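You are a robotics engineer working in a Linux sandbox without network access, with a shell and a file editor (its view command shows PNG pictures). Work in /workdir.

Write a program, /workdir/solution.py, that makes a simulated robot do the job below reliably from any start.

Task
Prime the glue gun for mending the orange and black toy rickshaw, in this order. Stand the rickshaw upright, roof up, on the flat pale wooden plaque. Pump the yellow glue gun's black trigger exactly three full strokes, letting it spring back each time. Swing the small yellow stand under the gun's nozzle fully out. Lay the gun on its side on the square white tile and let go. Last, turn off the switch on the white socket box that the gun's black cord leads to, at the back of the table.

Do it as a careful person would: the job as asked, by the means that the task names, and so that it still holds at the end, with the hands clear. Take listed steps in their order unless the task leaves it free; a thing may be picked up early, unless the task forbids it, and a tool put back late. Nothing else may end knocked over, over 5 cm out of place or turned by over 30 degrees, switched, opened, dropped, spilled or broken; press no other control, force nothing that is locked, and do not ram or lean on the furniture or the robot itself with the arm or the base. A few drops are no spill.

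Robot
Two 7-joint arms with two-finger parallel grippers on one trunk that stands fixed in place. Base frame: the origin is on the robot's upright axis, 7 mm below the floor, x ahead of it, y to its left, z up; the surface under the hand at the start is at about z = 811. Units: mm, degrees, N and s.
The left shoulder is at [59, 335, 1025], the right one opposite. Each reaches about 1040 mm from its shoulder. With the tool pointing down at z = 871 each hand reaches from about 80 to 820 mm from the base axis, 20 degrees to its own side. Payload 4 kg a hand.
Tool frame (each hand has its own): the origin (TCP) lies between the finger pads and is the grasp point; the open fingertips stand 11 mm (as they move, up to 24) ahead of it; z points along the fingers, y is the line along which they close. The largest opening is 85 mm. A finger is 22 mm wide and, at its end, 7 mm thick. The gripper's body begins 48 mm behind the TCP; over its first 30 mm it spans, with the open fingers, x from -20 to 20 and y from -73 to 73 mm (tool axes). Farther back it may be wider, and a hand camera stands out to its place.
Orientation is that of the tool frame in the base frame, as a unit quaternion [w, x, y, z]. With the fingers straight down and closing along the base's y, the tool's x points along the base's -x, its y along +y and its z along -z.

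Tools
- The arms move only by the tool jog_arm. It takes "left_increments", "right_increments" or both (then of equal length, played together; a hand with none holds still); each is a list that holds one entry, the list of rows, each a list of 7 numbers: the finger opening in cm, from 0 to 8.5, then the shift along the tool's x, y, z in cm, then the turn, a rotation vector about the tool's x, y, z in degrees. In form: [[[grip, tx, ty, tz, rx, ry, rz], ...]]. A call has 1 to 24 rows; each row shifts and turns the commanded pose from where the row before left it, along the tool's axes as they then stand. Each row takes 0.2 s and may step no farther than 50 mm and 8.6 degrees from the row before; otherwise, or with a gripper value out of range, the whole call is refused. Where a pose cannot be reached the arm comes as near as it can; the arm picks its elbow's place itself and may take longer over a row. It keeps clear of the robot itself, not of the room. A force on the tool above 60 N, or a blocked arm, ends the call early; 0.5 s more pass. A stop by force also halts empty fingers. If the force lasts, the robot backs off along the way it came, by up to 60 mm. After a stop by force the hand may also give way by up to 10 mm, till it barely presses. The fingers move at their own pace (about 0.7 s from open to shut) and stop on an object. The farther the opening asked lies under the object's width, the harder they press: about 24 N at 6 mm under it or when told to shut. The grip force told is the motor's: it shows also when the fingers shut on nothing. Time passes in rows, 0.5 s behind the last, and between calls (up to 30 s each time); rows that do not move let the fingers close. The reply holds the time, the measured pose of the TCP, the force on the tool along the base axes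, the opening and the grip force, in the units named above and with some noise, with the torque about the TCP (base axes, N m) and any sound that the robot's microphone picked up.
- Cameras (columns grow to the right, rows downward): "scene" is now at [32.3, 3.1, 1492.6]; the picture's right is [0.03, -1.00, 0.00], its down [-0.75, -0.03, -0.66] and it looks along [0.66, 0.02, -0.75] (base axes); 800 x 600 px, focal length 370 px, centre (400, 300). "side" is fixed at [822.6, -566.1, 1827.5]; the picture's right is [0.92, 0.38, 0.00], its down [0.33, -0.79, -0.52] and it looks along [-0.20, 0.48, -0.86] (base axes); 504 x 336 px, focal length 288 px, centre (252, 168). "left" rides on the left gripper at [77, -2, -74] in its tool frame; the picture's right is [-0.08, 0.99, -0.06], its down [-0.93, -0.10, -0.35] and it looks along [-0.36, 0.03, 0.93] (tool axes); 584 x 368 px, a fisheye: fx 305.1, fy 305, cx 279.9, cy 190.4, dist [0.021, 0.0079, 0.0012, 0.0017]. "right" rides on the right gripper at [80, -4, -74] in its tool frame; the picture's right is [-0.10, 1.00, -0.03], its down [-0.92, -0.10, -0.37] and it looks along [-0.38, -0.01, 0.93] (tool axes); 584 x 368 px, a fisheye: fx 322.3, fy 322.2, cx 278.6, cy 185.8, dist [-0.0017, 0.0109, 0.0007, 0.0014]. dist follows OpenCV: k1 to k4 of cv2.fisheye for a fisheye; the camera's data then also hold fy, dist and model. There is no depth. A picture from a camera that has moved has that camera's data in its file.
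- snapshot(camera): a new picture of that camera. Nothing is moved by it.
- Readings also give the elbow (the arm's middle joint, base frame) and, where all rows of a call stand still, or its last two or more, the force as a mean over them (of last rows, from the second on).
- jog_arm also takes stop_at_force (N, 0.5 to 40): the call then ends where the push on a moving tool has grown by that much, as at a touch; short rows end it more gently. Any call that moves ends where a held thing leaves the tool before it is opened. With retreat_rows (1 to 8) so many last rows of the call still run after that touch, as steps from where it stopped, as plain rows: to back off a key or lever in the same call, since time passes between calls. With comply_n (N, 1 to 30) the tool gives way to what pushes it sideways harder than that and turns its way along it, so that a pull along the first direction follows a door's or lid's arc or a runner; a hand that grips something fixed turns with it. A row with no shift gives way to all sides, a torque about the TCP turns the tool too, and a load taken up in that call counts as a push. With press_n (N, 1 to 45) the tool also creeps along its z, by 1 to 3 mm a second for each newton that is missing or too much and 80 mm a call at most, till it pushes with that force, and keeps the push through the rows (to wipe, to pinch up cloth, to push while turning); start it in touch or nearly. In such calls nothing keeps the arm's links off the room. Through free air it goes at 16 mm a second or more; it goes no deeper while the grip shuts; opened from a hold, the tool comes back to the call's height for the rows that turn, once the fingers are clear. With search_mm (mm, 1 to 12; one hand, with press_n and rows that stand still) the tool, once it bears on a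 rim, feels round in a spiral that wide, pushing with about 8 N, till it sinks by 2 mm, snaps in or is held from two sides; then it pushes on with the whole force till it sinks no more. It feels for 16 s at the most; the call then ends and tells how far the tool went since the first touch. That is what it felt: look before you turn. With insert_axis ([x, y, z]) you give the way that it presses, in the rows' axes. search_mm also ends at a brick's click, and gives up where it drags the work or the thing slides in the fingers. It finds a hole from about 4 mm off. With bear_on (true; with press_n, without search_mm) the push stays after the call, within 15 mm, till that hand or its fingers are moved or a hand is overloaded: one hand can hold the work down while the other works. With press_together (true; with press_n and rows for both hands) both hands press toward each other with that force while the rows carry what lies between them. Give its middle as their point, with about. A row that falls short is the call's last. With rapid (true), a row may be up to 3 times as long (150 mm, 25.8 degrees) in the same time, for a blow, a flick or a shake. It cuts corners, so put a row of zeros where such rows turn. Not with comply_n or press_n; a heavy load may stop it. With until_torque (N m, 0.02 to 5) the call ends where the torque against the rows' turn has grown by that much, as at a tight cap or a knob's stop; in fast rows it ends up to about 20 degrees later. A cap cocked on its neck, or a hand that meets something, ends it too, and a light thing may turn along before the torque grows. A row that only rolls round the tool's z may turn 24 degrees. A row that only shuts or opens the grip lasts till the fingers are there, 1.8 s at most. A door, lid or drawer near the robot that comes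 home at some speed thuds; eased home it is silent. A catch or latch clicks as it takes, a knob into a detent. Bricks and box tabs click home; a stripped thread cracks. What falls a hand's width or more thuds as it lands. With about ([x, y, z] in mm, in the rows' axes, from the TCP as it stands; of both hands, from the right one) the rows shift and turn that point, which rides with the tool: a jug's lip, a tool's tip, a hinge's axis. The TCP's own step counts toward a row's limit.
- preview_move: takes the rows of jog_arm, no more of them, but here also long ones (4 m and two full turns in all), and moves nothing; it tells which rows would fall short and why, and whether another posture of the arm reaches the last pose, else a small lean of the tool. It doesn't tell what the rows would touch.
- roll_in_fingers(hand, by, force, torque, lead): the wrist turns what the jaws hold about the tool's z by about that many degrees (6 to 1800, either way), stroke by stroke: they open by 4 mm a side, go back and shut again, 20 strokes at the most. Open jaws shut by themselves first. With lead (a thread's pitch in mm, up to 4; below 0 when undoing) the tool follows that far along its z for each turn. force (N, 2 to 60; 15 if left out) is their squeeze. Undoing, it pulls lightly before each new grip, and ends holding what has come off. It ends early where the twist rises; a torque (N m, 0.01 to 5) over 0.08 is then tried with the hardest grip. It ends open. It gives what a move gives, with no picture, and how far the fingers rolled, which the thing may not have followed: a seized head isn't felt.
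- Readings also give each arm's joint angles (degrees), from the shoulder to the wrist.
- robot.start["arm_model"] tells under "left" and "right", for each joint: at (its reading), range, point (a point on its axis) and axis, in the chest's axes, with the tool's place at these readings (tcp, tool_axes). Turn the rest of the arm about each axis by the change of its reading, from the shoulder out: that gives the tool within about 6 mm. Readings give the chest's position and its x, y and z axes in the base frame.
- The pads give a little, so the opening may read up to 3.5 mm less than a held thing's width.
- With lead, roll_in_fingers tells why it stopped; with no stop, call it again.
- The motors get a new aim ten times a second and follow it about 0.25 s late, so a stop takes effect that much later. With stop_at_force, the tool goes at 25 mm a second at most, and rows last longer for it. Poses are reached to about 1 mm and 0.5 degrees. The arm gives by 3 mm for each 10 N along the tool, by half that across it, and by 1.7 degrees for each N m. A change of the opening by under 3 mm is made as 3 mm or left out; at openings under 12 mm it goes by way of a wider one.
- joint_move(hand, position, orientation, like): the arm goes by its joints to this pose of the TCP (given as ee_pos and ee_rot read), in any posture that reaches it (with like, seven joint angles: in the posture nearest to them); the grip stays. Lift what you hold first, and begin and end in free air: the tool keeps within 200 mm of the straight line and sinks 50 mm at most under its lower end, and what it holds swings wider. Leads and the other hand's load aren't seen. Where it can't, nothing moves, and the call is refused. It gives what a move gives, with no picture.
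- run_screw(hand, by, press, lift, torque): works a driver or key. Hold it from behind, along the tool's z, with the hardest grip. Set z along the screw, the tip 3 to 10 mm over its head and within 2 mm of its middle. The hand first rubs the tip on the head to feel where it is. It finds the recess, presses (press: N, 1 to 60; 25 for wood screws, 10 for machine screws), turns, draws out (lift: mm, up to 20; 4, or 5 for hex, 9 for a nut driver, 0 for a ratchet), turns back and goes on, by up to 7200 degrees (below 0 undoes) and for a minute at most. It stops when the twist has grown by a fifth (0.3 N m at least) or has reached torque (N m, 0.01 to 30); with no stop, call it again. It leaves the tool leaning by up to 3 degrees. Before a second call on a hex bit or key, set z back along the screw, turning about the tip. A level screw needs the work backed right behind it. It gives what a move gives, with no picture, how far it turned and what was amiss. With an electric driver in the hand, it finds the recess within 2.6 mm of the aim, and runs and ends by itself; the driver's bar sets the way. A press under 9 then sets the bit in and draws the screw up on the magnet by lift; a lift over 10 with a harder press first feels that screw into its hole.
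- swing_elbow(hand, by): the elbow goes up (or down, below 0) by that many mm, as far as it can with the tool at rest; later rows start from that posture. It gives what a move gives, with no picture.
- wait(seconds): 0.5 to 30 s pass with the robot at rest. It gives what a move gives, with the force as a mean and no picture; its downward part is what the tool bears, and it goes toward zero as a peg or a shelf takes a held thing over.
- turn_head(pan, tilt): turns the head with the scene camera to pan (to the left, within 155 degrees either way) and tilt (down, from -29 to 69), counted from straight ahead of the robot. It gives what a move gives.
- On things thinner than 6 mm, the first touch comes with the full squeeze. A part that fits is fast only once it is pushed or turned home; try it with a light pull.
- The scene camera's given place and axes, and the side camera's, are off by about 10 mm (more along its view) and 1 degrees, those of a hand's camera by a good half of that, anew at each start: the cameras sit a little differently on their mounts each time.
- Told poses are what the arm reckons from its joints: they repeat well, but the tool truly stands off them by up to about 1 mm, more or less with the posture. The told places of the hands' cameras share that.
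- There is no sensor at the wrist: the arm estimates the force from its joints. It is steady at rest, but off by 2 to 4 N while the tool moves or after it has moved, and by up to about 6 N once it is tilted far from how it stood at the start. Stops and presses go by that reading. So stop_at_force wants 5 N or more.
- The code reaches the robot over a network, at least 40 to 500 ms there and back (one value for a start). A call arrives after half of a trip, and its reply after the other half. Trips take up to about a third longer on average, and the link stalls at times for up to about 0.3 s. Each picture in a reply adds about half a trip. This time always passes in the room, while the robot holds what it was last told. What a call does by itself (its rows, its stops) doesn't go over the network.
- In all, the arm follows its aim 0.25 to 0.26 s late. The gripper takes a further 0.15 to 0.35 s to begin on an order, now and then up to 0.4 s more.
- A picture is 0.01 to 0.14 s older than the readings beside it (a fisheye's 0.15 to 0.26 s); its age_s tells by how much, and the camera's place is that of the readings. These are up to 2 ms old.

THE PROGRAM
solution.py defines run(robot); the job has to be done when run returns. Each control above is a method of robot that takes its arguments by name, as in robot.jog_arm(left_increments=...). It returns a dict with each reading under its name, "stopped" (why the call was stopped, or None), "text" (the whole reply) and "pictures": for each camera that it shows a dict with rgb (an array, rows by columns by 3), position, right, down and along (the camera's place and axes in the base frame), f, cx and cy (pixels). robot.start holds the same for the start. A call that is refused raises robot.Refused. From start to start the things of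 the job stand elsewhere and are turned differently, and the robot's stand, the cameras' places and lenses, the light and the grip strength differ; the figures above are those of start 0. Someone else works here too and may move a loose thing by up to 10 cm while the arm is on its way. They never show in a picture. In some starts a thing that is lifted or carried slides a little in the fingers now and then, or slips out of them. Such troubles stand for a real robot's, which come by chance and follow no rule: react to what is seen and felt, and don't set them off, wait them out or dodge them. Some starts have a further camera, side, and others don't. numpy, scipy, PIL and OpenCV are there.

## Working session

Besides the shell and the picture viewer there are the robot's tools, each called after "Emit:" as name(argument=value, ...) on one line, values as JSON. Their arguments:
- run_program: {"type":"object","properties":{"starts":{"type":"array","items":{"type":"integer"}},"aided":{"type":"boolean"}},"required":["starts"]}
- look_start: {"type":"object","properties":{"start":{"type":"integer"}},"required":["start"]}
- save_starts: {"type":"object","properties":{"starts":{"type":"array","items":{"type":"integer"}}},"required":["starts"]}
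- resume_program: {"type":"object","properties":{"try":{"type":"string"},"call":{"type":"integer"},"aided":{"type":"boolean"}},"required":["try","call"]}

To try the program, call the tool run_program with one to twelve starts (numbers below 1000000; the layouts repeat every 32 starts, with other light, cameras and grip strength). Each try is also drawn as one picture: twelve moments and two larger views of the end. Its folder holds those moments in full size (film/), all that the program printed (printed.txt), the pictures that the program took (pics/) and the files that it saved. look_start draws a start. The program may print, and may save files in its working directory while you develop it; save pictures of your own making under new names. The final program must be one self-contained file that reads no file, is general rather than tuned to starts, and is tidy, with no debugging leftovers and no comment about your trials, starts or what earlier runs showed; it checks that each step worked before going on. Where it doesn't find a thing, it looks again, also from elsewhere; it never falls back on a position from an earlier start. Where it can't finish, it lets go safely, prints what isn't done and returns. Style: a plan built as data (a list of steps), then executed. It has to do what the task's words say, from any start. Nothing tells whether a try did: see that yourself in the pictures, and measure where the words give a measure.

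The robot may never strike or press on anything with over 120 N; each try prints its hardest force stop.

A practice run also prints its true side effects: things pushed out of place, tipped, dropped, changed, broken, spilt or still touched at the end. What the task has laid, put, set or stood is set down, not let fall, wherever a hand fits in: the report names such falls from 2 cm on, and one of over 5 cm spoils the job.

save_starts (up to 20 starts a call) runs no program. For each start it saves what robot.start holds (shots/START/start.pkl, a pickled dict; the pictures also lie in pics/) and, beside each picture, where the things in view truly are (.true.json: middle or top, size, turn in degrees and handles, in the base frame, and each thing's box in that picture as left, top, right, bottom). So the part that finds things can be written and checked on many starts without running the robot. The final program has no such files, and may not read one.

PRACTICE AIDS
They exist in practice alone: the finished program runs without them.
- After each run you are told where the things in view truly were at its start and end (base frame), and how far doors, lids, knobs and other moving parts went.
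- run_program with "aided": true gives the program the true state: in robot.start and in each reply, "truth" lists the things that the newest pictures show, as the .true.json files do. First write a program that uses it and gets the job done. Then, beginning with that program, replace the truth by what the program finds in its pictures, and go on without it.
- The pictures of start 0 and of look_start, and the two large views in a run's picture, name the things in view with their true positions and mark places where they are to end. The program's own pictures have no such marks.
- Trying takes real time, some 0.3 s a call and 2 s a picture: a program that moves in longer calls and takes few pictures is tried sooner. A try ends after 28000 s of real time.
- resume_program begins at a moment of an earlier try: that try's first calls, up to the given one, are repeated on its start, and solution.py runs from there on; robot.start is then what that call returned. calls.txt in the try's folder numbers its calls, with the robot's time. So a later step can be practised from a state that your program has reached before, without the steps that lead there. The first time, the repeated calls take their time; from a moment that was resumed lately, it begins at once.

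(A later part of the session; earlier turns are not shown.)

```bash
cd /workdir && cat dev/p2_vision.py
```

```text
# ---------------------------------------------------------------- colours

def ramp(value, zero, one):
    return np.clip((value - zero) / (one - zero), 0, 1)


def colour_maps(rgb):
    """For each colour, how well each pixel (0 to 1) fits it, after white balance."""
    image = cv2.GaussianBlur(rgb.astype(np.float32), (0, 0), 0.6) + 1
    value = image.max(2)
    clipped = ramp(image, 238, 252)
    glare = 12 * clipped[..., 0]  # where red is clipped, warm colours drift toward yellow
    pale = image.min(2) > 0.68 * value
    image /= np.median(image[pale & (value >= np.percentile(value[pale], 65))], axis=0) if pale.any() else 255
    image += clipped * (image.max(2, keepdims=True) - image)
    hue, saturation, value = cv2.split(cv2.cvtColor(image, cv2.COLOR_RGB2HSV))
    vivid = ramp(saturation * value, 0.12, 0.3)
    yellow = ramp(hue, 31, 39) * ramp(hue, 72, 62) * ramp(saturation, 0.3, 0.65) * vivid
    orange = ramp(hue, 12, 20) * ramp(hue - glare, 54, 44) * ramp(saturation, 0.3, 0.7) * vivid
    wood = ramp(hue, 15, 25) * ramp(hue - glare, 65, 52) * ramp(saturation * value, 0.1, 0.22) * ramp(saturation, 0.72, 0.55)
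    black = ramp(value, 0.5, 0.2)
    return {
        "yellow": yellow,
        "orange": orange,
        "black": black,
        "dark": 1.5 * (1 - value),
        "toy": np.maximum(orange, black),
        "wood": wood * ramp(value, 0.45, 0.75),
        "white": ramp(saturation, 0.26, 0.17) * ramp(value, 0.5, 0.7),
        "plain": ramp(saturation, 0.45, 0.3) * ramp(value, 0.25, 0.4),
        "log": np.log(image + 0.05),
    }


# ---------------------------------------------------------------- shapes

def loft(squareness, *sections):
    """A convex body through rounded sections, each given as x, least y, most y, least z, most z."""
    angle = np.linspace(0, 2 * np.pi, 16, endpoint=False)
    ring = np.column_stack([np.cos(angle), np.sin(angle)])
    ring = (np.sign(ring) * abs(ring).round(9) ** (2 / squareness) + 1) / 2
    return np.array([[x, y0 + u * (y1 - y0), z0 + v * (z1 - z0)] for x, y0, y1, z0, z1 in sections for u, v in ring])


def box(xs, ys, zs):
    return np.array([[x, y, z] for x in xs for y in ys for z in zs], float)


@dataclass(eq=False)
class Shape:
    """A thing as convex parts of given colours. The first colour is the one it is searched by."""
    name: str
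    layers: dict
    rest: float           # height of its origin above what it lies on
    face: float           # height above its origin at which it shows best from above
    period: float = 360   # turn after which it looks the same
    roll: float = 0       # how it leans at rest
    slack: tuple = (1, 0.2)  # how far its height and tilt may be from those at rest
    sure: float = 0.72    # share of its rim that has to agree for a fit to be trusted by itself

    def resting(self, place, yaw, level, k):
        return Pose(at_height(place, level + self.rest * k), rot_z(yaw) @ rot([self.roll, 0, 0]), k)

    def lowest(self, pose):
        return min(pose.at(part)[:, 2].min() for parts in self.layers.values() for part in parts)


# x runs toward the nozzle, y down the handle, z out of the side that lies up
GUN = Shape("glue gun", {"yellow": [
    loft(3, (-86, -67, -47, -5, 5), (-83, -71.5, -40.5, -12, 12), (-70, -75.5, -30, -16.5, 16.5),
         (-20, -75, -26.5, -15.5, 15.5), (20, -74, -30, -15.5, 15.5), (70, -71.5, -37.5, -14, 14),
         (87.5, -67, -50, -8.5, 8.5), (92.5, -64, -50, -6, 6)),
    loft(3, (-34, -75, -25.5, -13, 13), (-15, -75, -35, -13, 13))[:, [1, 0, 2]],
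    loft(3, (-15, -75, -35, -13, 13), (55, -95, -58, -12, 12), (61, -94.5, -61, -8, 8))[:, [1, 0, 2]],
]}, rest=20, face=3, slack=(8, 8))

RICKSHAW_HOOD = [
    loft(4, (-44.5, -24.5, 24.5, 19.5, 25), (-38, -26, 26, 19, 29), (-10, -26.5, 26.5, 19.5, 31),
         (20, -26, 26, 19, 30), (38.5, -23.5, 23.5, 19, 28)),
    loft(12, (-46, -23.5, 23.5, 2, 22), (-16, -23.5, 23.5, 10.5, 25)),
    loft(12, (36, -24, 24, 3.5, 24.5), (47.5, -20, 20, 0.5, 7)),
]
RICKSHAW_BODY = loft(8, (-48.5, -25, 25, -28.5, -1), (-10, -26, 26, -30.5, 0), (30.5, -24.5, 24.5, -29.5, 0),
                     (45.5, -16, 16, -20.5, 5))
RICKSHAW = Shape("rickshaw", {"orange": RICKSHAW_HOOD, "toy": [np.concatenate([*RICKSHAW_HOOD, RICKSHAW_BODY])]},
                 rest=31.5, face=21, roll=-5, slack=(6, 3))

PLAQUE = Shape("plaque", {"wood": [loft(12, (-6.5, -74, 74, -53, 53), (6.5, -74, 74, -53, 53))[:, [1, 2, 0]]]},
               rest=6.5, face=3, period=180, sure=0.85)
TILE = Shape("tile", {"white": [box((-53, 53), (-53, 53), (2.5, 3.5))]}, rest=3.5, face=3, period=90, sure=0.9)

# the origin is on the face plate, in the middle of the rocker; x runs toward ON and y toward the plug
SOCKET = Shape("socket box", {"black": [box((-17, 17), (65, 100), (0, 24))]}, rest=51, face=0)

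# in the tool frame: the pads of the wide open fingers and the links behind them
FINGERS = Shape("fingers", {"dark": [part * [1, side, 1] for side in (1, -1) for part in (
    box((-9.3, 9.6), (41.9, 50), (-29, 9.3)),
    np.concatenate([box((-7.5, 7.5), (46, 49.7), [2]), box((-7.5, 7.5), (46, 51.6), (-29, -3))]))]}, rest=0, face=0)


# ---------------------------------------------------------------- fitting shapes to pictures

def outline(eye, pose, parts, spacing=3.0):
    """Points along the rim of the parts as the eye sees them, with outward normals, in the pose's frame."""
    eye = pose.local(eye)
    along = unit(-eye)
    right = unit(np.cross(along, np.eye(3)[np.argmin(abs(along))]))
    axes = np.column_stack([right, np.cross(along, right), along])

    def flatten(points):
        seen = (points - eye) @ axes
        return (seen[:, :2] / np.maximum(seen[:, 2:], 1.0) * length(eye)).astype(np.float32)

    rims = [part[cv2.convexHull(flatten(part), returnPoints=False)[:, 0]] for part in parts]
    walls = [unit(np.cross(np.roll(rim, -1, 0) - rim, rim - eye)) for rim in rims]
    points, normals = [], []
    for rim, wall in zip(rims, walls):
        edges = np.roll(rim, -1, 0) - rim
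        ends = np.cumsum(np.linalg.norm(edges, axis=1))
        marks = np.arange(spacing / 2, ends[-1], spacing)
        edge = np.searchsorted(ends, marks)
        spots = rim[edge] + edges[edge] - unit(edges[edge]) * (ends[edge] - marks)[:, None]
        free = np.ones(len(spots), bool)
        for other in walls:
            if other is not wall:
                free &= ((spots - eye) @ other.T).max(1) > 0.5
        points.append(spots[free])
        normals.append(wall[edge][free])
    return np.concatenate(points), np.concatenate(normals)


def edge_offsets(view, colour, points, normals, span):
    """How far along each normal the picture shows the edge, how clearly, and whether the place is in view."""
    pixel = np.linalg.norm(points - view.eye, axis=1).mean() / view.focal[0]
    steps = np.arange(-span - 4 * pixel, span + 4 * pixel, pixel / 3)
    line = points[:, None] + normals[:, None] * steps[:, None]
    profile, seen = view.sample(view.colours["log" if colour == "white" else colour], line)
    slope = -ndimage.gaussian_filter1d(profile, 3, axis=1, order=1) * 10
    drop = np.minimum(edge_strength(slope), 1.5) if colour == "white" else slope
    seen = ndimage.minimum_filter1d(seen, 13, axis=1)
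    best = np.argmax(drop * seen / (1 + (steps / (span + pixel)) ** 2), axis=1)
    rows = np.arange(len(points))
    clear = ramp(drop[rows, best], 0.12, 0.4) * seen[rows, best] * (abs(steps[best]) < span + 3 * pixel)
    return steps[best], clear, seen[:, len(steps) // 2], pixel


def edge_strength(slope):
    """The step in log colour as one number; a change of tint counts more than one of brightness."""
    grey = slope.mean(-1)
    return np.hypot(3 * grey, 14 * np.linalg.norm(slope - grey[..., None], axis=-1))


def find_edges(views, shape, pose, span):
    """For all rim points in view: the point on the shape, the edge seen, its normal, its clearness, a pixel's size."""
    found = []
    for view in views:
        for colour, parts in shape.layers.items():
            local, normals = outline(view.eye, pose, parts)
            points, normals = pose.at(local), normals @ pose.R.T
            offsets, clear, seen, pixel = edge_offsets(view, colour, points, normals, span)
            table = np.column_stack([local, points + normals * offsets[:, None], normals, clear,
                                     np.full(len(local), max(pixel, 0.6)), np.full(len(local), 1 / len(local))])
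            found.append(table[seen])
    table = np.concatenate(found)
    return table[:, :3], table[:, 3:6], table[:, 6:9], table[:, 9], table[:, 10], table[:, 11].sum() / len(shape.layers)


def fit(views, shape, guess, slack=None, size_slack=0.0, spans=(14, 9, 5, 3, 2)):
    """The pose near the guess that puts the shape's rim on the edges seen, and the share of the rim that agrees."""
    rise, tilt = slack or shape.slack
    spread = np.array([spans[0], spans[0], rise, tilt, tilt, spans[0], size_slack])

    def posed(x):
        change = x * spread
        return Pose(guess.p + change[:3], rot(change[3:6]) @ guess.R, guess.k * (1 + change[6]))

    def residuals(x, local, edges, normals, clear, pixel, tolerance):
        errors = ((posed(x).at(local) - edges) * normals).sum(1) / tolerance
        return np.concatenate([0.4 * clear * tolerance / pixel * np.sign(errors) * np.sqrt(np.log1p(errors ** 2)), x])

    x = np.zeros(7)
    for span in spans:
        local, edges, normals, clear, pixel, in_view = find_edges(views, shape, posed(x), span)
        if in_view < 0.25:
            return guess, 0.0
        x = least_squares(residuals, x, args=(local, edges, normals, clear, pixel, np.maximum(pixel, span / 3)),
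                          max_nfev=8).x
    agrees = (clear > 0.5) & (abs(((posed(x).at(local) - edges) * normals).sum(1)) < 1.2 + pixel)
    return posed(x), float(np.average(agrees, weights=1 / pixel))


# ---------------------------------------------------------------- searching pictures

CELL = 3.0  # step of the grids that are searched


def footprint(shape):
    """The shape's first colour as seen from above, on a grid centred on its origin."""
    parts = next(iter(shape.layers.values()))
    half = int(max(abs(part[:, :2]).max() for part in parts) / CELL) + 6
    mask = np.zeros((2 * half + 1, 2 * half + 1), np.uint8)
    for part in parts:
        cv2.fillConvexPoly(mask, cv2.convexHull(np.round(part[:, :2] / CELL + half).astype(np.int32)), 1)
    return mask


def colour_likeness(view, shape, points):
    """High where the shape's colour fills its footprint and ends around it."""
    colour, seen = view.sample(view.colours[next(iter(shape.layers))], points)
    inside = footprint(shape)
    around = cv2.dilate(inside, np.ones((9, 9), np.uint8)) - inside
    return cv2.filter2D(colour * seen, -1, inside / inside.sum() - around / around.sum())


def tile_likeness(view, shape, points):
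    """High where four straight edges of the tile's length enclose plain white."""
    log, seen = view.sample(view.colours["log"], points)
    white = view.sample(view.colours["white"], points)[0]
    half = round(shape.layers["white"][0].max() / CELL)
    blur = max(1.0, length(view.eye - points.mean((0, 1))) / view.focal[0] / CELL)
    sides, busy = [], 0
    for axis in (0, 1):
        slope = ndimage.gaussian_filter1d(log, blur, axis=axis, order=1) * 3.3 * blur
        busy = busy + np.minimum(edge_strength(slope), 1)
        slope /= np.maximum(edge_strength(slope), 1)[..., None]
        halves = ndimage.maximum_filter1d(edge_strength(ndimage.uniform_filter1d(slope, half, axis=1 - axis)), 3, axis)
        line = np.minimum(np.roll(halves, half // 2, 1 - axis), np.roll(halves, -(half // 2), 1 - axis)) * seen
        sides += [np.roll(line, half, axis), np.roll(line, -half, axis)]
    plain = ndimage.uniform_filter(white * seen * ramp(busy, 1.2, 0.4), 2 * half - 5)
    return np.prod(np.array(sides) + 0.02, axis=0) ** 0.25 * plain ** 2


def search(view, shape, likeness, zone, half, count=6):
    """The likeliest resting poses of a shape, with their scores, within half of the zone's place on the table."""
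    grid = level_grid(np.array([0, 0, shape.rest + shape.face]), half / zone.k, CELL)
    peaks = []
    for yaw in np.arange(0, shape.period, min(10, shape.period / 24)):
        points = replace(zone, R=rot_z(yaw)).at(grid)
        score = likeness(view, shape, points)
        rows, columns = np.nonzero((score == ndimage.maximum_filter(score, 15)) & (score > 0.05))
        peaks += [(float(score[r, c]), shape.resting(points[r, c], yaw, zone.p[2], zone.k)) for r, c in zip(rows, columns)]
    best = []
    for score, pose in sorted(peaks, key=lambda peak: -peak[0]):
        if len(best) < count and all(length(pose.p - other.p) > 35 or abs(wrap(pose.yaw - other.yaw, shape.period)) > 100
                                     for _, other in best):
            best.append((score, pose))
    return best


# ---------------------------------------------------------------- the switch

def plate_marks(lit):
    """Shades of the face plate round the rocker, a cell to the mm: the seam, the two words and the lamp."""
    x, y = np.moveaxis(level_grid(np.zeros(3), 40, 1)[..., :2], -1, 0)
    shade = np.zeros(x.shape, np.float32)
    shade[abs(y - 36.5) < 1] = -1
    shade[(abs(x - 30.5) < 4) & (abs(y) < 8.5)] = -0.5
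    shade[(abs(x + 30.5) < 4) & (abs(y) < 11.5)] = -0.5
    shade[np.hypot(x, y + 28.7) < 4] = 0.6 if lit else -0.4
    return shade


def detail(image, blur):
    return cv2.GaussianBlur(image, (0, 0), blur) - cv2.GaussianBlur(image, (0, 0), 4 * blur)


def socket_likeness(view, shape, points):
    """High where a black plug sits beside a white plate with the switch's marks."""
    plug = ndimage.maximum_filter(colour_likeness(view, shape, points + 12 * UP), 5)
    red, seen = view.sample(view.colours["log"][..., 0].copy(), points)
    white = ndimage.uniform_filter(view.sample(view.colours["plain"], points)[0] * seen, round(60 / CELL))
    marks = detail(plate_marks(True), CELL)[1::round(CELL), 1::round(CELL)]
    match = np.pad(cv2.matchTemplate(np.clip(detail(red, 1), -0.08, 0.08), marks, cv2.TM_CCOEFF_NORMED), len(marks) // 2)
    return np.sqrt(np.maximum(plug, 0) * np.maximum(match, 0)) * white


def fit_switch(views, guess, lit=True):
    """The pose of the socket box that puts the plate's marks on those seen, and how well they agree."""
    grid = level_grid(np.zeros(3), 40, 1)
    reds = [view.colours["log"][..., 0].copy() for view in views]

    def posed(x):
        return replace(guess, p=guess.p + x[:3], R=rot_z(x[3]) @ guess.R)

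    def mismatch(x, marks, blur):
        agreement = [unit(detail(view.sample(red, posed(x).at(grid))[0], blur).ravel()) @ marks
                     for view, red in zip(views, reds)]
        return (x[2] / 60) ** 2 - np.mean(agreement)

    x = np.zeros(4)
    for blur in (3.0, 1.5):
        best = minimize(mismatch, x, args=(unit(detail(plate_marks(lit), blur).ravel()), blur), method="Nelder-Mead",
                        options={"initial_simplex": x + blur * np.eye(5, 4), "xatol": 0.1, "fatol": 1e-3})
        x = best.x
    return posed(x), -float(best.fun)


# ---------------------------------------------------------------- finding things

def locate(views, shape, zone, half, size_slack=0.0):
    """Search one view after the other for a thing that all of them bear out; None if there is none."""
    likeness = {TILE: tile_likeness, SOCKET: socket_likeness}.get(shape, colour_likeness)
    for view in views:
        rated = []
        for score, guess in search(view, shape, likeness, zone, half):
            if shape is SOCKET:
                pose, agreement = fit_switch(views, guess)
                merit = 2.5 * score * agreement * fit(views, shape, pose, spans=(5, 3))[1]
            else:
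                pose, agreement = fit(views, shape, guess, size_slack=size_slack)
                merit = score * agreement ** 2
            rated.append((merit, pose))
        merit, pose = max(rated, key=lambda entry: entry[0], default=(0, None))
        note("locate", shape.name, view.camera, [round(entry[0], 2) for entry in rated])  # DEV
        if merit > 0.42:
            return pose
    return None


def finger_anchor(views, hand):
    """Ties a hand's camera to its open fingers, which stand out in the mean of its views. The hand is that of the last."""
    mean = views[-1].showing(np.mean([view.rgb for view in views], axis=0))
    shown, agreement = max((fit([mean], FINGERS, hand.shifted(depth * mean.axes[:, 2]), slack=(10, 0.3), spans=(9, 5, 3, 1.5, 1, 0.7))
                            for depth in (0, -10, 10)), key=lambda result: result[1])
    note("anchor", hand.local(shown.p), agreement)  # DEV
    return [(views[-1], hand.p, shown.p)] if agreement > 0.55 else []


STAND_PIVOT = np.array([60, -38.5, 0])
STAND_OUT = 140  # direction in the gun's frame of the stand when it is fully out
STAND_HALF_WIDTH = 12  # as an angle about its pivot


def stand_angle(view, gun):
    """The direction of the stand in the gun's frame, by its edge on the nozzle's side; None if it is not seen."""
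    angles = np.arange(15.0, 160.0)
    spokes = STAND_PIVOT + np.array([[radius * toward(a) for radius in range(21, 28)] for a in angles])
    yellow, seen = view.sample(view.colours["yellow"], gun.at(spokes))
    band = ndimage.uniform_filter1d((yellow * seen).mean(1), 9)
    rise = (band[10:] - band[:-10]) * seen.all(1)[:-10]
    return float(angles[5 + np.argmax(rise)] + STAND_HALF_WIDTH) if rise.max() > 0.3 else None


def trigger_is_out(view, gun):
    """Whether the trigger fills the place where its front lies when it has sprung back."""
    black, seen = view.sample(view.colours["black"], gun.at(box((-12, -10), (-18, -14, -10), [4])))
    return not seen.any() or black[seen].mean() > 0.4
```

```bash
cd /workdir && cat dev/p3_robot.py; cat dev/build.py; cat dev/sum.sh; ls; ls runs 2>/dev/null | tail -5
```

```text
# ---------------------------------------------------------------- the robot

HAND_LENGTH = 310  # from the wrist to the TCP
STRETCH = 715      # from the shoulder to the wrist, with the elbow still a little bent
FOLD = 295         # the same with the elbow nearly folded
GIVE = np.array([1.1, 1.1, 0.4])  # of a fingertip along the tool's axes, in mm to the newton
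HARDEST_PUSH = 54  # in newtons
WIDE_OPEN = 85
PARKED = [-27, -13, 0, 102, 0, 82, 57]  # joint angles of either arm at rest, with the elbow up
FELL_SHORT = "fell short"
LENS = np.array([78, -3, -74])  # the hand camera in the tool frame
GAZE = unit([-0.3, 0, 0.95])    # a line of sight of that camera that passes well clear of the fingers


def tool_axes(heading, lean=0.0, way=0.0):
    """Fingers down with the camera toward the heading, then swung by the lean to point along the way."""
    return rot(np.cross(-UP, toward(way)) * lean) @ rot_z(heading) @ FINGERS_DOWN


def heading_and_lean(axes):
    lean = unit(np.cross(-UP, axes[:, 2])) * between(-UP, axes[:, 2])
    return azimuth((rot(-lean) @ axes)[:, 0]), lean


def fingertip(opening):
    """How far the fingertips stand ahead of the TCP; they swing forward on their links as they close."""
    return np.sqrt(57.15 ** 2 - (opening / 2 - 4.9) ** 2) - 32.04


def finger_parts(opening):
    tip, half = fingertip(opening), opening / 2
    pad = np.concatenate([box((-13, 13), (half - 2, half + 9), [tip + 1]), box((-15, 15), (half - 2, half + 24), [tip - 45])])
    link = np.concatenate([box((-20, 20), (half - 4, half + 32), [tip - 40]), box((-22, 22), (0, max(45, half + 34)), [-70])])
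    return [part * [1, side, 1] for part in (pad, link) for side in (1, -1)]


class Arm:
    def __init__(self, body, side):
        self.body = body
        self.side = side
        self.sign = 1 if side == "left" else -1
        self.shoulder = np.array([59.0, 335.0 * self.sign, 1025.0])
        self.grip = min(WIDE_OPEN, self.width)

    def reading(self, name):
        return np.array(self.body.readings[f"{self.side}_{name}"], float)

    @property
    def pose(self):
        return Pose(self.reading("ee_pos"), Rotation.from_quat(np.roll(self.reading("ee_rot"), -1)).as_matrix())

    @property
    def width(self):
        return float(self.reading("width"))

    def stretch(self, pose):
        return length(pose.backed(HAND_LENGTH).p - self.shoulder)

    def within_reach(self, pose):
        """The pose, drawn toward the shoulder by as much as it lies out of reach."""
        return pose.shifted(-1.2 * max(0, self.stretch(pose) - STRETCH) * toward(azimuth(pose.p - self.shoulder)))

    def reaches(self, pose):
        return FOLD < self.stretch(pose) and self.stretch(pose.shifted(25 * UP)) < STRETCH and abs(self.twist(pose)) < 145

    def easiest(self, choices, suits=lambda pose: True):
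        """Of choices (cost, hand pose), the cheapest pose that the arm reaches and that suits; or None."""
        ranked = sorted(choices, key=lambda choice: choice[0] + (self.twist(choice[1]) / 70) ** 2)
        return next((pose for _, pose in ranked if self.reaches(pose) and suits(pose)), None)

    def twist(self, pose):
        """How far the hand is turned from the middle of its range."""
        return wrap(heading_and_lean(pose.R)[0] - azimuth(pose.p - self.shoulder))

    def bulk(self):
        """Convex parts that enclose the palm, its camera and the arm."""
        hand = self.pose
        joints = [hand.backed(150).p, hand.backed(HAND_LENGTH).p, self.reading("elbow"), self.shoulder]
        cube = box((-42, 42), (-42, 42), (-42, 42))
        return [hand.at(box((-36, 36), (-44, 44), (-150, -65))), hand.at(box((30, 102), (-28, 28), (-125, -68))),
                *(spot + cube for a, b in zip(joints, joints[1:]) for spot in np.linspace(a, b, 7))]

    def path(self, goals, step, turn):
        """Poses along straight lines through the goals; the hand turns the way round that its joint allows."""
        here = self.pose
        heading, lean = heading_and_lean(here.R)
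        by_joint = azimuth(here.p - self.shoulder) - self.sign * self.reading("joint angles")[6]
        state = np.array([*here.p, by_joint + wrap(heading - by_joint), *lean])
        poses = []
        for goal in goals:
            heading, lean = heading_and_lean(goal.R)
            nearest = state[3] + wrap(heading - state[3])
            heading = nearest if abs(nearest - state[3]) < 15 else azimuth(goal.p - self.shoulder) + self.twist(goal)
            change = np.array([*goal.p, heading, *lean]) - state
            rows = int(max(length(change[:3]) / step, (abs(change[3]) + length(change[4:])) / turn)) + 1
            for _ in range(rows):
                state = state + change / rows
                poses.append(Pose(state[:3], rot(state[4:]) @ rot_z(state[3]) @ FINGERS_DOWN))
        return poses

    def play(self, poses, grip=None, **options):
        """Go through the poses, one to a row. Returns why the arm stopped short, or None."""
        self.grip = float(np.clip(self.grip if grip is None else grip, 0, WIDE_OPEN))
        for first in range(0, len(poses), 24):
            part = poses[first:first + 24]
            rows = [[float(value) for value in (self.grip / 10, *(a.local(b.p) / 10), *rotvec(a.R.T @ b.R))]
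                    for a, b in zip([self.pose, *part], part)]
            reply = self.body.call("jog_arm", **{f"{self.side}_increments": [rows]}, **options)
            stopped = reply["stopped"] or (FELL_SHORT if "out of reach" in reply["text"] else None)
            note_move(self, part[-1], stopped)  # DEV
            if stopped:
                return stopped
        return None

    def feel(self, goal, force, step=4):
        """Go toward the goal till the hand meets that force. Returns why it stopped short, or None."""
        return self.play(self.path([goal], step, 3), stop_at_force=force)

    def press(self, spot, way, done):
        """Feel toward the spot, push harder and harder along the way, and draw back. Returns whether it got done."""
        start, unloaded = self.pose, self.reading("ft_force")
        self.feel(spot, 6, step=2)
        gone = self.pose.p - start.p
        for force in range(8, HARDEST_PUSH, 4):
            if done():
                break
            here = self.pose
            shift = here.R @ (GIVE * ((force * way + self.reading("ft_force") - unloaded) @ here.R))
            shift *= min(1, 7 / length(shift))
            gone += shift
            if self.play([here.shifted(share * shift) for share in (0.5, 1, 1, 1)]):
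                break
        got_done = done()
        self.play(self.path([self.pose.shifted(-gone)], 15, 5))
        return got_done

    def move(self, *goals, grip=None, step=40, turn=7):
        """Go through the goals. A hand that was pushing on something ends off its goal, and is then corrected."""
        for route, tolerance in ((goals, 3), (goals[-1:], 9)):
            poses = self.path(route, step, turn)
            stopped = self.play([*poses, poses[-1]], grip)
            require(stopped in (None, FELL_SHORT), f"the {self.side} hand stopped on its way: {stopped}")
            if length(self.pose.p - goals[-1].p) < tolerance:
                return
        raise Trouble(f"the {self.side} hand {FELL_SHORT}")

    def set_grip(self, grip, rows=2):
        self.play([self.pose] * rows, grip)

    def travel(self, goal, grip=None):
        """Move to the goal; if it is far, then by a way above the things on the table."""
        here = self.pose
        far = apart(goal.p, here.p) > 50 or length(rotvec(here.R.T @ goal.R)) > 30
        lifted = [self.within_reach(replace(pose, p=at_height(pose.p, self.body.headroom)))
                  for pose in (here, goal) if far and pose.p[2] < self.body.headroom]
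        self.move(*lifted, goal, grip=grip)

    def back_off(self, by):
        self.move(self.pose.backed(min(by, 45)), self.within_reach(self.pose.backed(by)), step=25)

    def park(self):
        """Take the hand out of the way, and unwind the arm if it has drifted into a twisted posture."""
        rest = Pose(np.array([300.0, 460.0 * self.sign, 1130.0]), tool_axes(-30 * self.sign, 10, 30 * self.sign))
        if length(rest.p - self.pose.p) < 20:
            return
        self.travel(rest, WIDE_OPEN)
        if abs(self.reading("joint angles") - PARKED).max() > 35:
            with suppress(Trouble):
                self.body.call("joint_move", hand=self.side, position=rest.p.tolist(), like=PARKED,
                               orientation=np.roll(Rotation.from_matrix(rest.R).as_quat(), 1).tolist())
            note_move(self, rest, "unwound")  # DEV

    def look(self):
        return self.body.look(self.side)

    def view(self, target, distance, turn=0, lean=15):
        """Take the hand camera to that distance from the target and look at it."""
        way = azimuth(target - self.shoulder)
        for tilt in range(lean, 66, 3):
            axes = tool_axes(way + turn, tilt, way)
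            pose = Pose(target - axes @ (LENS + distance * GAZE), axes)
            pose = pose.backed(max(0, (pose.p[2] - self.body.headroom + 30) / axes[2, 2]))
            if self.stretch(pose) < STRETCH - 20:
                self.travel(pose, WIDE_OPEN)
                return self.look()
        raise Trouble("that place is too far off to look at")


class Body:
    """The robot with its newest readings and what is known of its cameras."""

    def __init__(self, robot):
        self.robot = robot
        self.readings = dict(robot.start)
        self.left, self.right = self.arms = Arm(self, "left"), Arm(self, "right")
        self.mounts = {camera: np.zeros(6) for camera in ("scene", "left", "right")}
        self.headroom = min(arm.pose.p[2] for arm in self.arms)
        self.pan = None
        self.clicks = 0

    def call(self, control, **arguments):
        try:
            reply = getattr(self.robot, control)(**arguments)
        except self.robot.Refused as refusal:
            raise Trouble(f"the robot refused {control}: {refusal}") from refusal
        self.readings.update(reply)
        self.clicks += reply["text"].partition("heard:")[2].count("click")
        note_reply(reply)  # DEV
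        return reply

    def look(self, camera):
        """A new view, in which what the robot itself covers is marked as hidden."""
        view = View(camera, self.call("snapshot", camera=camera)["pictures"][camera], self.mounts[camera])
        for arm in self.arms:
            view.hide([arm.pose.at(part) for part in finger_parts(arm.width)] + (arm.bulk() if arm.side != camera else []))
        note_view(self, view)  # DEV
        return view

    def overview(self, pan=5):
        if pan != self.pan:
            self.call("turn_head", pan=pan, tilt=50)
            self.pan = pan
        return self.look("scene")

    def overviews(self):
        """Views of the table from the head, with the hands out of the way: ahead, then to each side."""
        for pan in (5, -30, 30):
            for arm in self.arms:
                arm.park()
            yield self.overview(pan)

    def arm_for(self, point):
        """The arm that is nearer to the point; the other one makes room."""
        near, far = sorted(self.arms, key=lambda arm: length(point - arm.shoulder))
        far.park()
        return near
import glob,sys
final='final' in sys.argv
src=''.join(open(f).read() for f in sorted(glob.glob('/workdir/dev/p[0-9]_*.py')))
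if final: src=''.join(l for l in src.splitlines(True) if not l.rstrip().endswith('# DEV'))
else:
    src+=open('/workdir/dev/devnotes.py').read()
    for extra in sys.argv[1:]: src+='\n'+open(extra).read()
compile(src,'solution.py','exec')
open('/workdir/solution.py','w').write(src); print('built','final' if final else 'dev',len(src.splitlines()),'lines')
#!/bin/bash
# sum.sh RUNPREFIX : one line per try
for d in /workdir/runs/$1_start*; do
echo "$(basename $d): $(grep -E "=====|TROUBLE|STROKE|heard|STAND|LAMP" $d/log.txt | sed -E 's/  +/ /g; s/^ //; s/^([0-9]+)\.[0-9] ===== ([a-z]+) .*/|\1 \2/; s/^[0-9.]+ heard: (.*)/<\1>/; s/^[0-9.]+ STROKE [0-9] (.*)/(\1)/; s/^[0-9.]+ STAND (.*)/\1/; s/^[0-9.]+ LAMP/L/; s/the (left|right) hand stopped on its way: stopped in row [0-9]+ \([a-z]+ hand\): //' | cut -c1-70 | tr '\n' ' ')"
done
dev
pics
runs
shots
solution.py
start0
041_start27
041_start28
041_start29
041_start30
041_start31
```

```bash
cd /workdir && bash dev/sum.sh 041; bash dev/sum.sh 040; ls runs/041_start27 runs/041_start27/film; cat dev/devnotes.py; cat dev/ed.py
```

```text
041_start27: |0 find |81 stand |113 draw |148 pump <click> (-0.48 70.7) <click> (-0.48 70.0) <click> (-0.48 65.5) |195 swing 56.0 <click> 132.0 |235 lay |273 turn <click> L 0.58 0.78 
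041_start28: |0 find |85 stand |116 draw |150 pump (-0.16 68.8) (-0.16 69.3) (-0.16 69.0) |201 swing 59.0 <click> 137.0 |241 lay |282 turn <click> L 0.6 0.8 
041_start29: |0 find |81 stand |104 draw |132 pump <click> (1.46 62.4) <click> (1.46 62.1) <click> (1.46 56.0) |188 swing 63.0 <click> 137.0 |225 lay |290 turn <click> L 0.58 0.79 
041_start30: |0 find |77 stand |102 draw |129 pump <click> (-0.04 96.8) <click> (-0.34 96.9) <click> (0.56 96.7) |168 swing 51.0 <click> 136.0 |203 lay |237 turn <click> L 0.6 0.8 
041_start31: |0 find |89 stand |116 draw |142 pump <click> (1.09 68.4) <click> (0.19 60.9) <click> (0.19 61.2) |189 swing 58.0 <click> 138.0 |227 lay |264 turn <click> L 0.59 0.8 
040_start22: |0 find |83 stand |109 draw |140 pump <click> (0.19 66.2) <click> (0.89 60.4) <click> (0.59 63.4) |185 swing 58.0 <click> 137.0 |223 lay |261 turn <click> L 0.58 0.78 
040_start23: |0 find |81 stand |107 draw |136 pump <click> (0.6 82.8) <click> (0.6 80.7) <click> (0.1 81.4) |178 swing 60.0 <click> 139.0 |215 lay |253 turn <click> L 0.58 0.78 
040_start24: |0 find |89 stand |118 draw |146 pump <click> (1.04 30.5) <click> (0.74 33.2) <click> (1.04 28.2) |192 swing 54.0 <click> 135.0 |232 lay |272 turn <click> L 0.59 0.8 
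040_start25: |0 find |79 stand |104 draw |128 pump (0.14 63.0) (0.44 61.7) (0.44 61.5) |170 swing 57.0 <click> 135.0 |206 lay |242 turn <click> L 0.59 0.78 
040_start26: |0 find |85 stand |113 draw |144 pump <click> (0.68 59.4) <click> (-0.42 56.9) <click> (0.18 58.0) |197 swing 60.0 <click> 135.0 |237 lay |277 turn <click> L 0.61 0.8 
runs/041_start27:
calls.txt
film
film.png
log.txt
pics
printed.txt
solution.py
views.pkl

runs/041_start27/film:
00_0s.png
01_19s.png
02_51s.png
03_67s.png
04_85s.png
05_105s.png
06_131s.png
07_154s.png
08_195s.png
09_227s.png
10_274s.png
11_316s.png


import pickle as _pickle
np.set_printoptions(precision=1, suppress=True, linewidth=200)
_D = {"t": 0, "truth": {}, "n": 0}
_NAMES = {"glue gun": "glue gun", "rickshaw": "toy rickshaw", "plaque": "wooden plaque", "tile": "ceramic tile"}
def note(*a):
    with open("log.txt", "a") as f:
        print(f"{_D['t']:6.1f}", *[round(float(x), 2) if isinstance(x, (float, np.floating)) else x for x in a], file=f)
def note_reply(r):
    _D["t"] = r.get("time", _D["t"]) or _D["t"]
    for t in r.get("truth") or []:
        old = _D["truth"].get(t["name"])
        if old and t["name"] in _NAMES.values() and length(np.array(old["centre"]) - t["centre"]) > 4:
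            note("      TRUE", t["name"], t["centre"], t.get("yaw"), t.get("tilt"))
        if old and "now" in t and abs(old["now"] - t["now"]) > 0.5: note("      TRUE", t["name"], t["now"])
        _D["truth"][t["name"]] = t
    for l in (r.get("text") or "").split("\n"):
        if l.startswith("heard"): note("     ", l)
def note_move(arm, goal, stopped):
    p = arm.pose; h, l = heading_and_lean(p.R)
    note("  mv", arm.side[0], p.p.round(), "h", round(h), "l", round(length(l)), "err", round(length(p.p - goal.p), 1), round(length(rotvec(p.R.T @ goal.R)), 1),
         "F", arm.reading("ft_force"), "w", arm.width, float(arm.reading("grip_force")), "q", [round(x) for x in arm.reading("joint angles")], stopped or "")
def note_view(body, view):
    view.n = _D["n"]; _D["n"] += 1
    with open("views.pkl", "ab") as f:
        _pickle.dump(dict(camera=view.camera, mount=view.mount.copy(), hidden=np.packbits(view.hidden), t=_D["t"], truth={k: v for k, v in _D["truth"].items() if "gun" in k or "socket" in k or k in _NAMES.values()}), f)
    note("  view", view.n, view.camera)
def off_truth(shape, pose):
    T = _D["truth"]
    out = f"{pose.p} yaw {pose.yaw:.1f} tilt {between(pose.R[:, 2], UP):.1f}"
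    try:
        if shape is SOCKET:
            t = T["socket switch"]; return out + f" ERR {pose.p - t['pivot'] + 2 * UP} {wrap(pose.yaw - azimuth(t['axis']) + 90):.1f}"
        t = T[_NAMES[shape.name]]
        out += f" ERR {pose.p - t['centre']} {wrap(pose.yaw - t['yaw'], shape.period):.1f}"
        if shape is GUN: out += f" {between(pose.R[:, 2], T['glue gun stand']['axis']):.1f} k {pose.k * 223 / t['size'][0]:.3f}"
    except KeyError:
        pass
    return out
def sub(p,old,new):
    p='/workdir/dev/'+{'1':'p1_geom.py','2':'p2_vision.py','3':'p3_robot.py','4':'p4_job.py'}.get(str(p),str(p))
    s=open(p).read(); assert s.count(old)==1,(p,old,s.count(old)); open(p,'w').write(s.replace(old,new))
def span(p,a,b,new):
    p='/workdir/dev/'+{'1':'p1_geom.py','2':'p2_vision.py','3':'p3_robot.py','4':'p4_job.py'}.get(str(p),str(p))
    s=open(p).read(); i=s.index(a); j=s.index(b,i+1); open(p,'w').write(s[:i]+new+s[j:])
```

View /workdir/runs/041_start27/film.png

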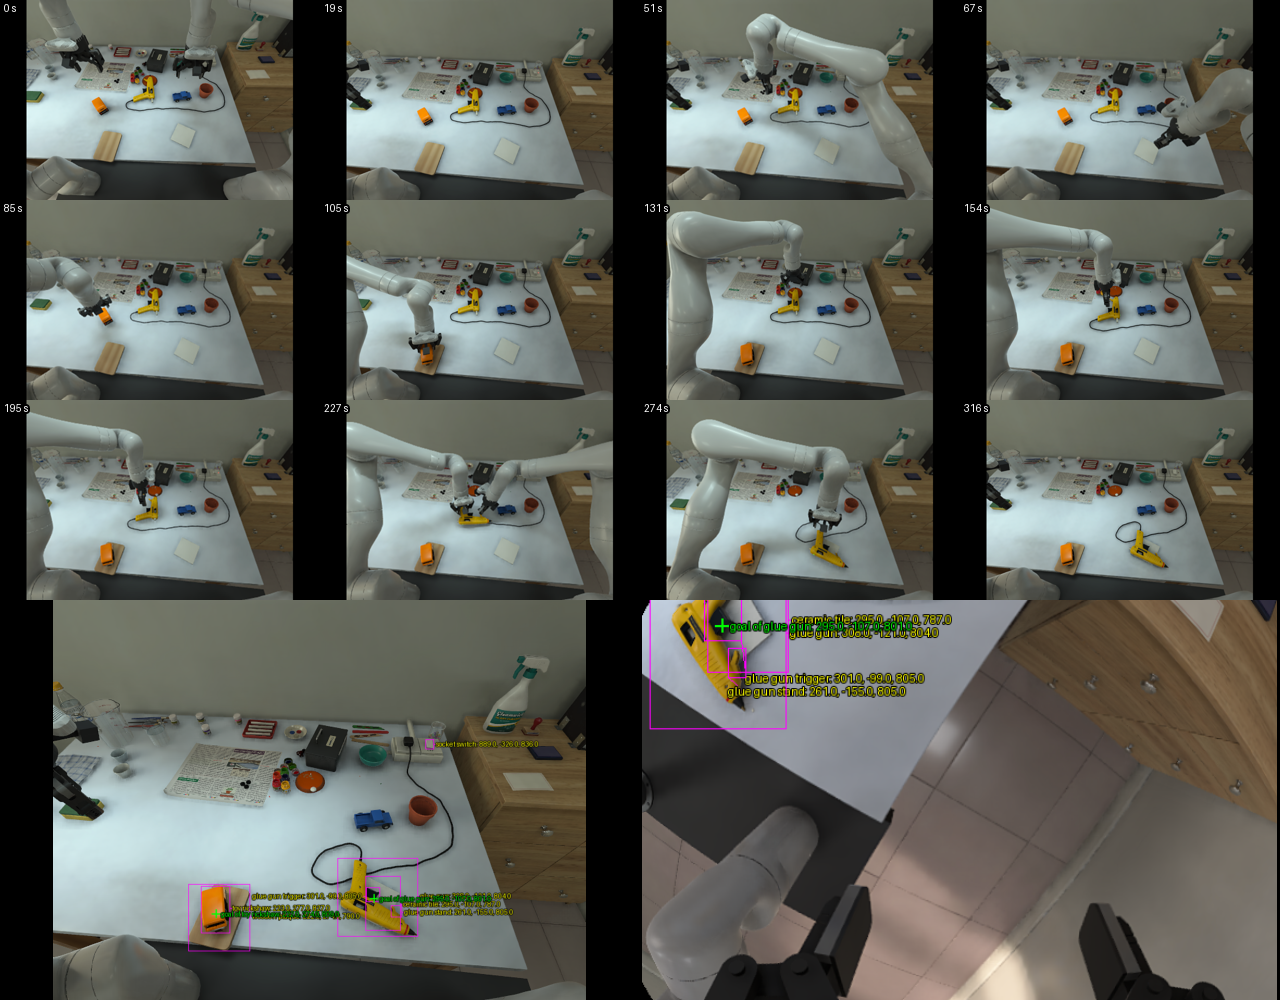

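```bash
cd /workdir && cat runs/041_start27/printed.txt | head -20; for d in runs/04[01]_start*; do echo $d; awk '/===== lay/{f=1} /===== turn/{f=0} f' $d/log.txt | grep -E "FOLLOW|->" | tail -2 | cut -c1-140; done
```

```text
All steps done.
runs/040_start22
 261.4 FOLLOW glue gun 0.95 [340.5  30.5 713.4] yaw -106.0 tilt 2.3
 261.4 FOLLOW tile 1.0 [327.8  40.9 696.7] yaw 29.7 tilt 0.0
runs/040_start23
 253.2 FOLLOW glue gun 0.94 [ 390.5 -114.3  753.7] yaw -96.2 tilt 3.5
 253.2 FOLLOW tile 1.0 [ 370.8 -107.8  738.3] yaw 32.9 tilt 0.0
runs/040_start24
 272.7 FOLLOW glue gun 0.95 [ 385.1 -176.   747.2] yaw -119.1 tilt 2.6
 272.7 FOLLOW tile 1.0 [ 376.8 -161.3  730.4] yaw 82.4 tilt 0.0
runs/040_start25
 242.2 FOLLOW glue gun 0.93 [300.1  40.5 830. ] yaw -107.0 tilt 2.7
 242.2 FOLLOW tile 1.0 [280.9  56.9 810.5] yaw 22.7 tilt 0.0
runs/040_start26
 277.3 FOLLOW glue gun 0.93 [301.6 -61.4 819.6] yaw -106.0 tilt 4.2
 277.3 FOLLOW tile 1.0 [280.4 -50.6 802.4] yaw 5.8 tilt 0.1
runs/041_start27
 273.6 FOLLOW glue gun 0.94 [ 306.4 -120.5  806. ] yaw -111.2 tilt 3.6
 273.6 FOLLOW tile 1.0 [ 293.7 -107.3  786.5] yaw 65.2 tilt 0.1
runs/041_start28
 282.3 FOLLOW glue gun 0.93 [ 275.3 -137.   841.2] yaw -98.0 tilt 6.5
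 282.3 FOLLOW tile 1.0 [ 250.1 -133.6  822.3] yaw 47.0 tilt 0.0
runs/041_start29
 290.4 FOLLOW glue gun 0.91 [438.6 127.3 759.7] yaw -102.8 tilt 1.0
 290.4 FOLLOW tile 1.0 [422.  141.2 740.7] yaw 12.1 tilt 0.0
runs/041_start30
 237.9 FOLLOW glue gun 0.94 [282.7 -41.2 819.3] yaw -96.1 tilt 2.0
 237.9 FOLLOW tile 0.99 [261.7 -24.6 800.8] yaw 56.6 tilt 0.1
runs/041_start31
 264.3 FOLLOW glue gun 0.94 [373.1  -4.2 744. ] yaw -90.8 tilt 4.0
 264.3 FOLLOW tile 0.98 [353.3   5.  726.6] yaw 2.8 tilt 0.0
```

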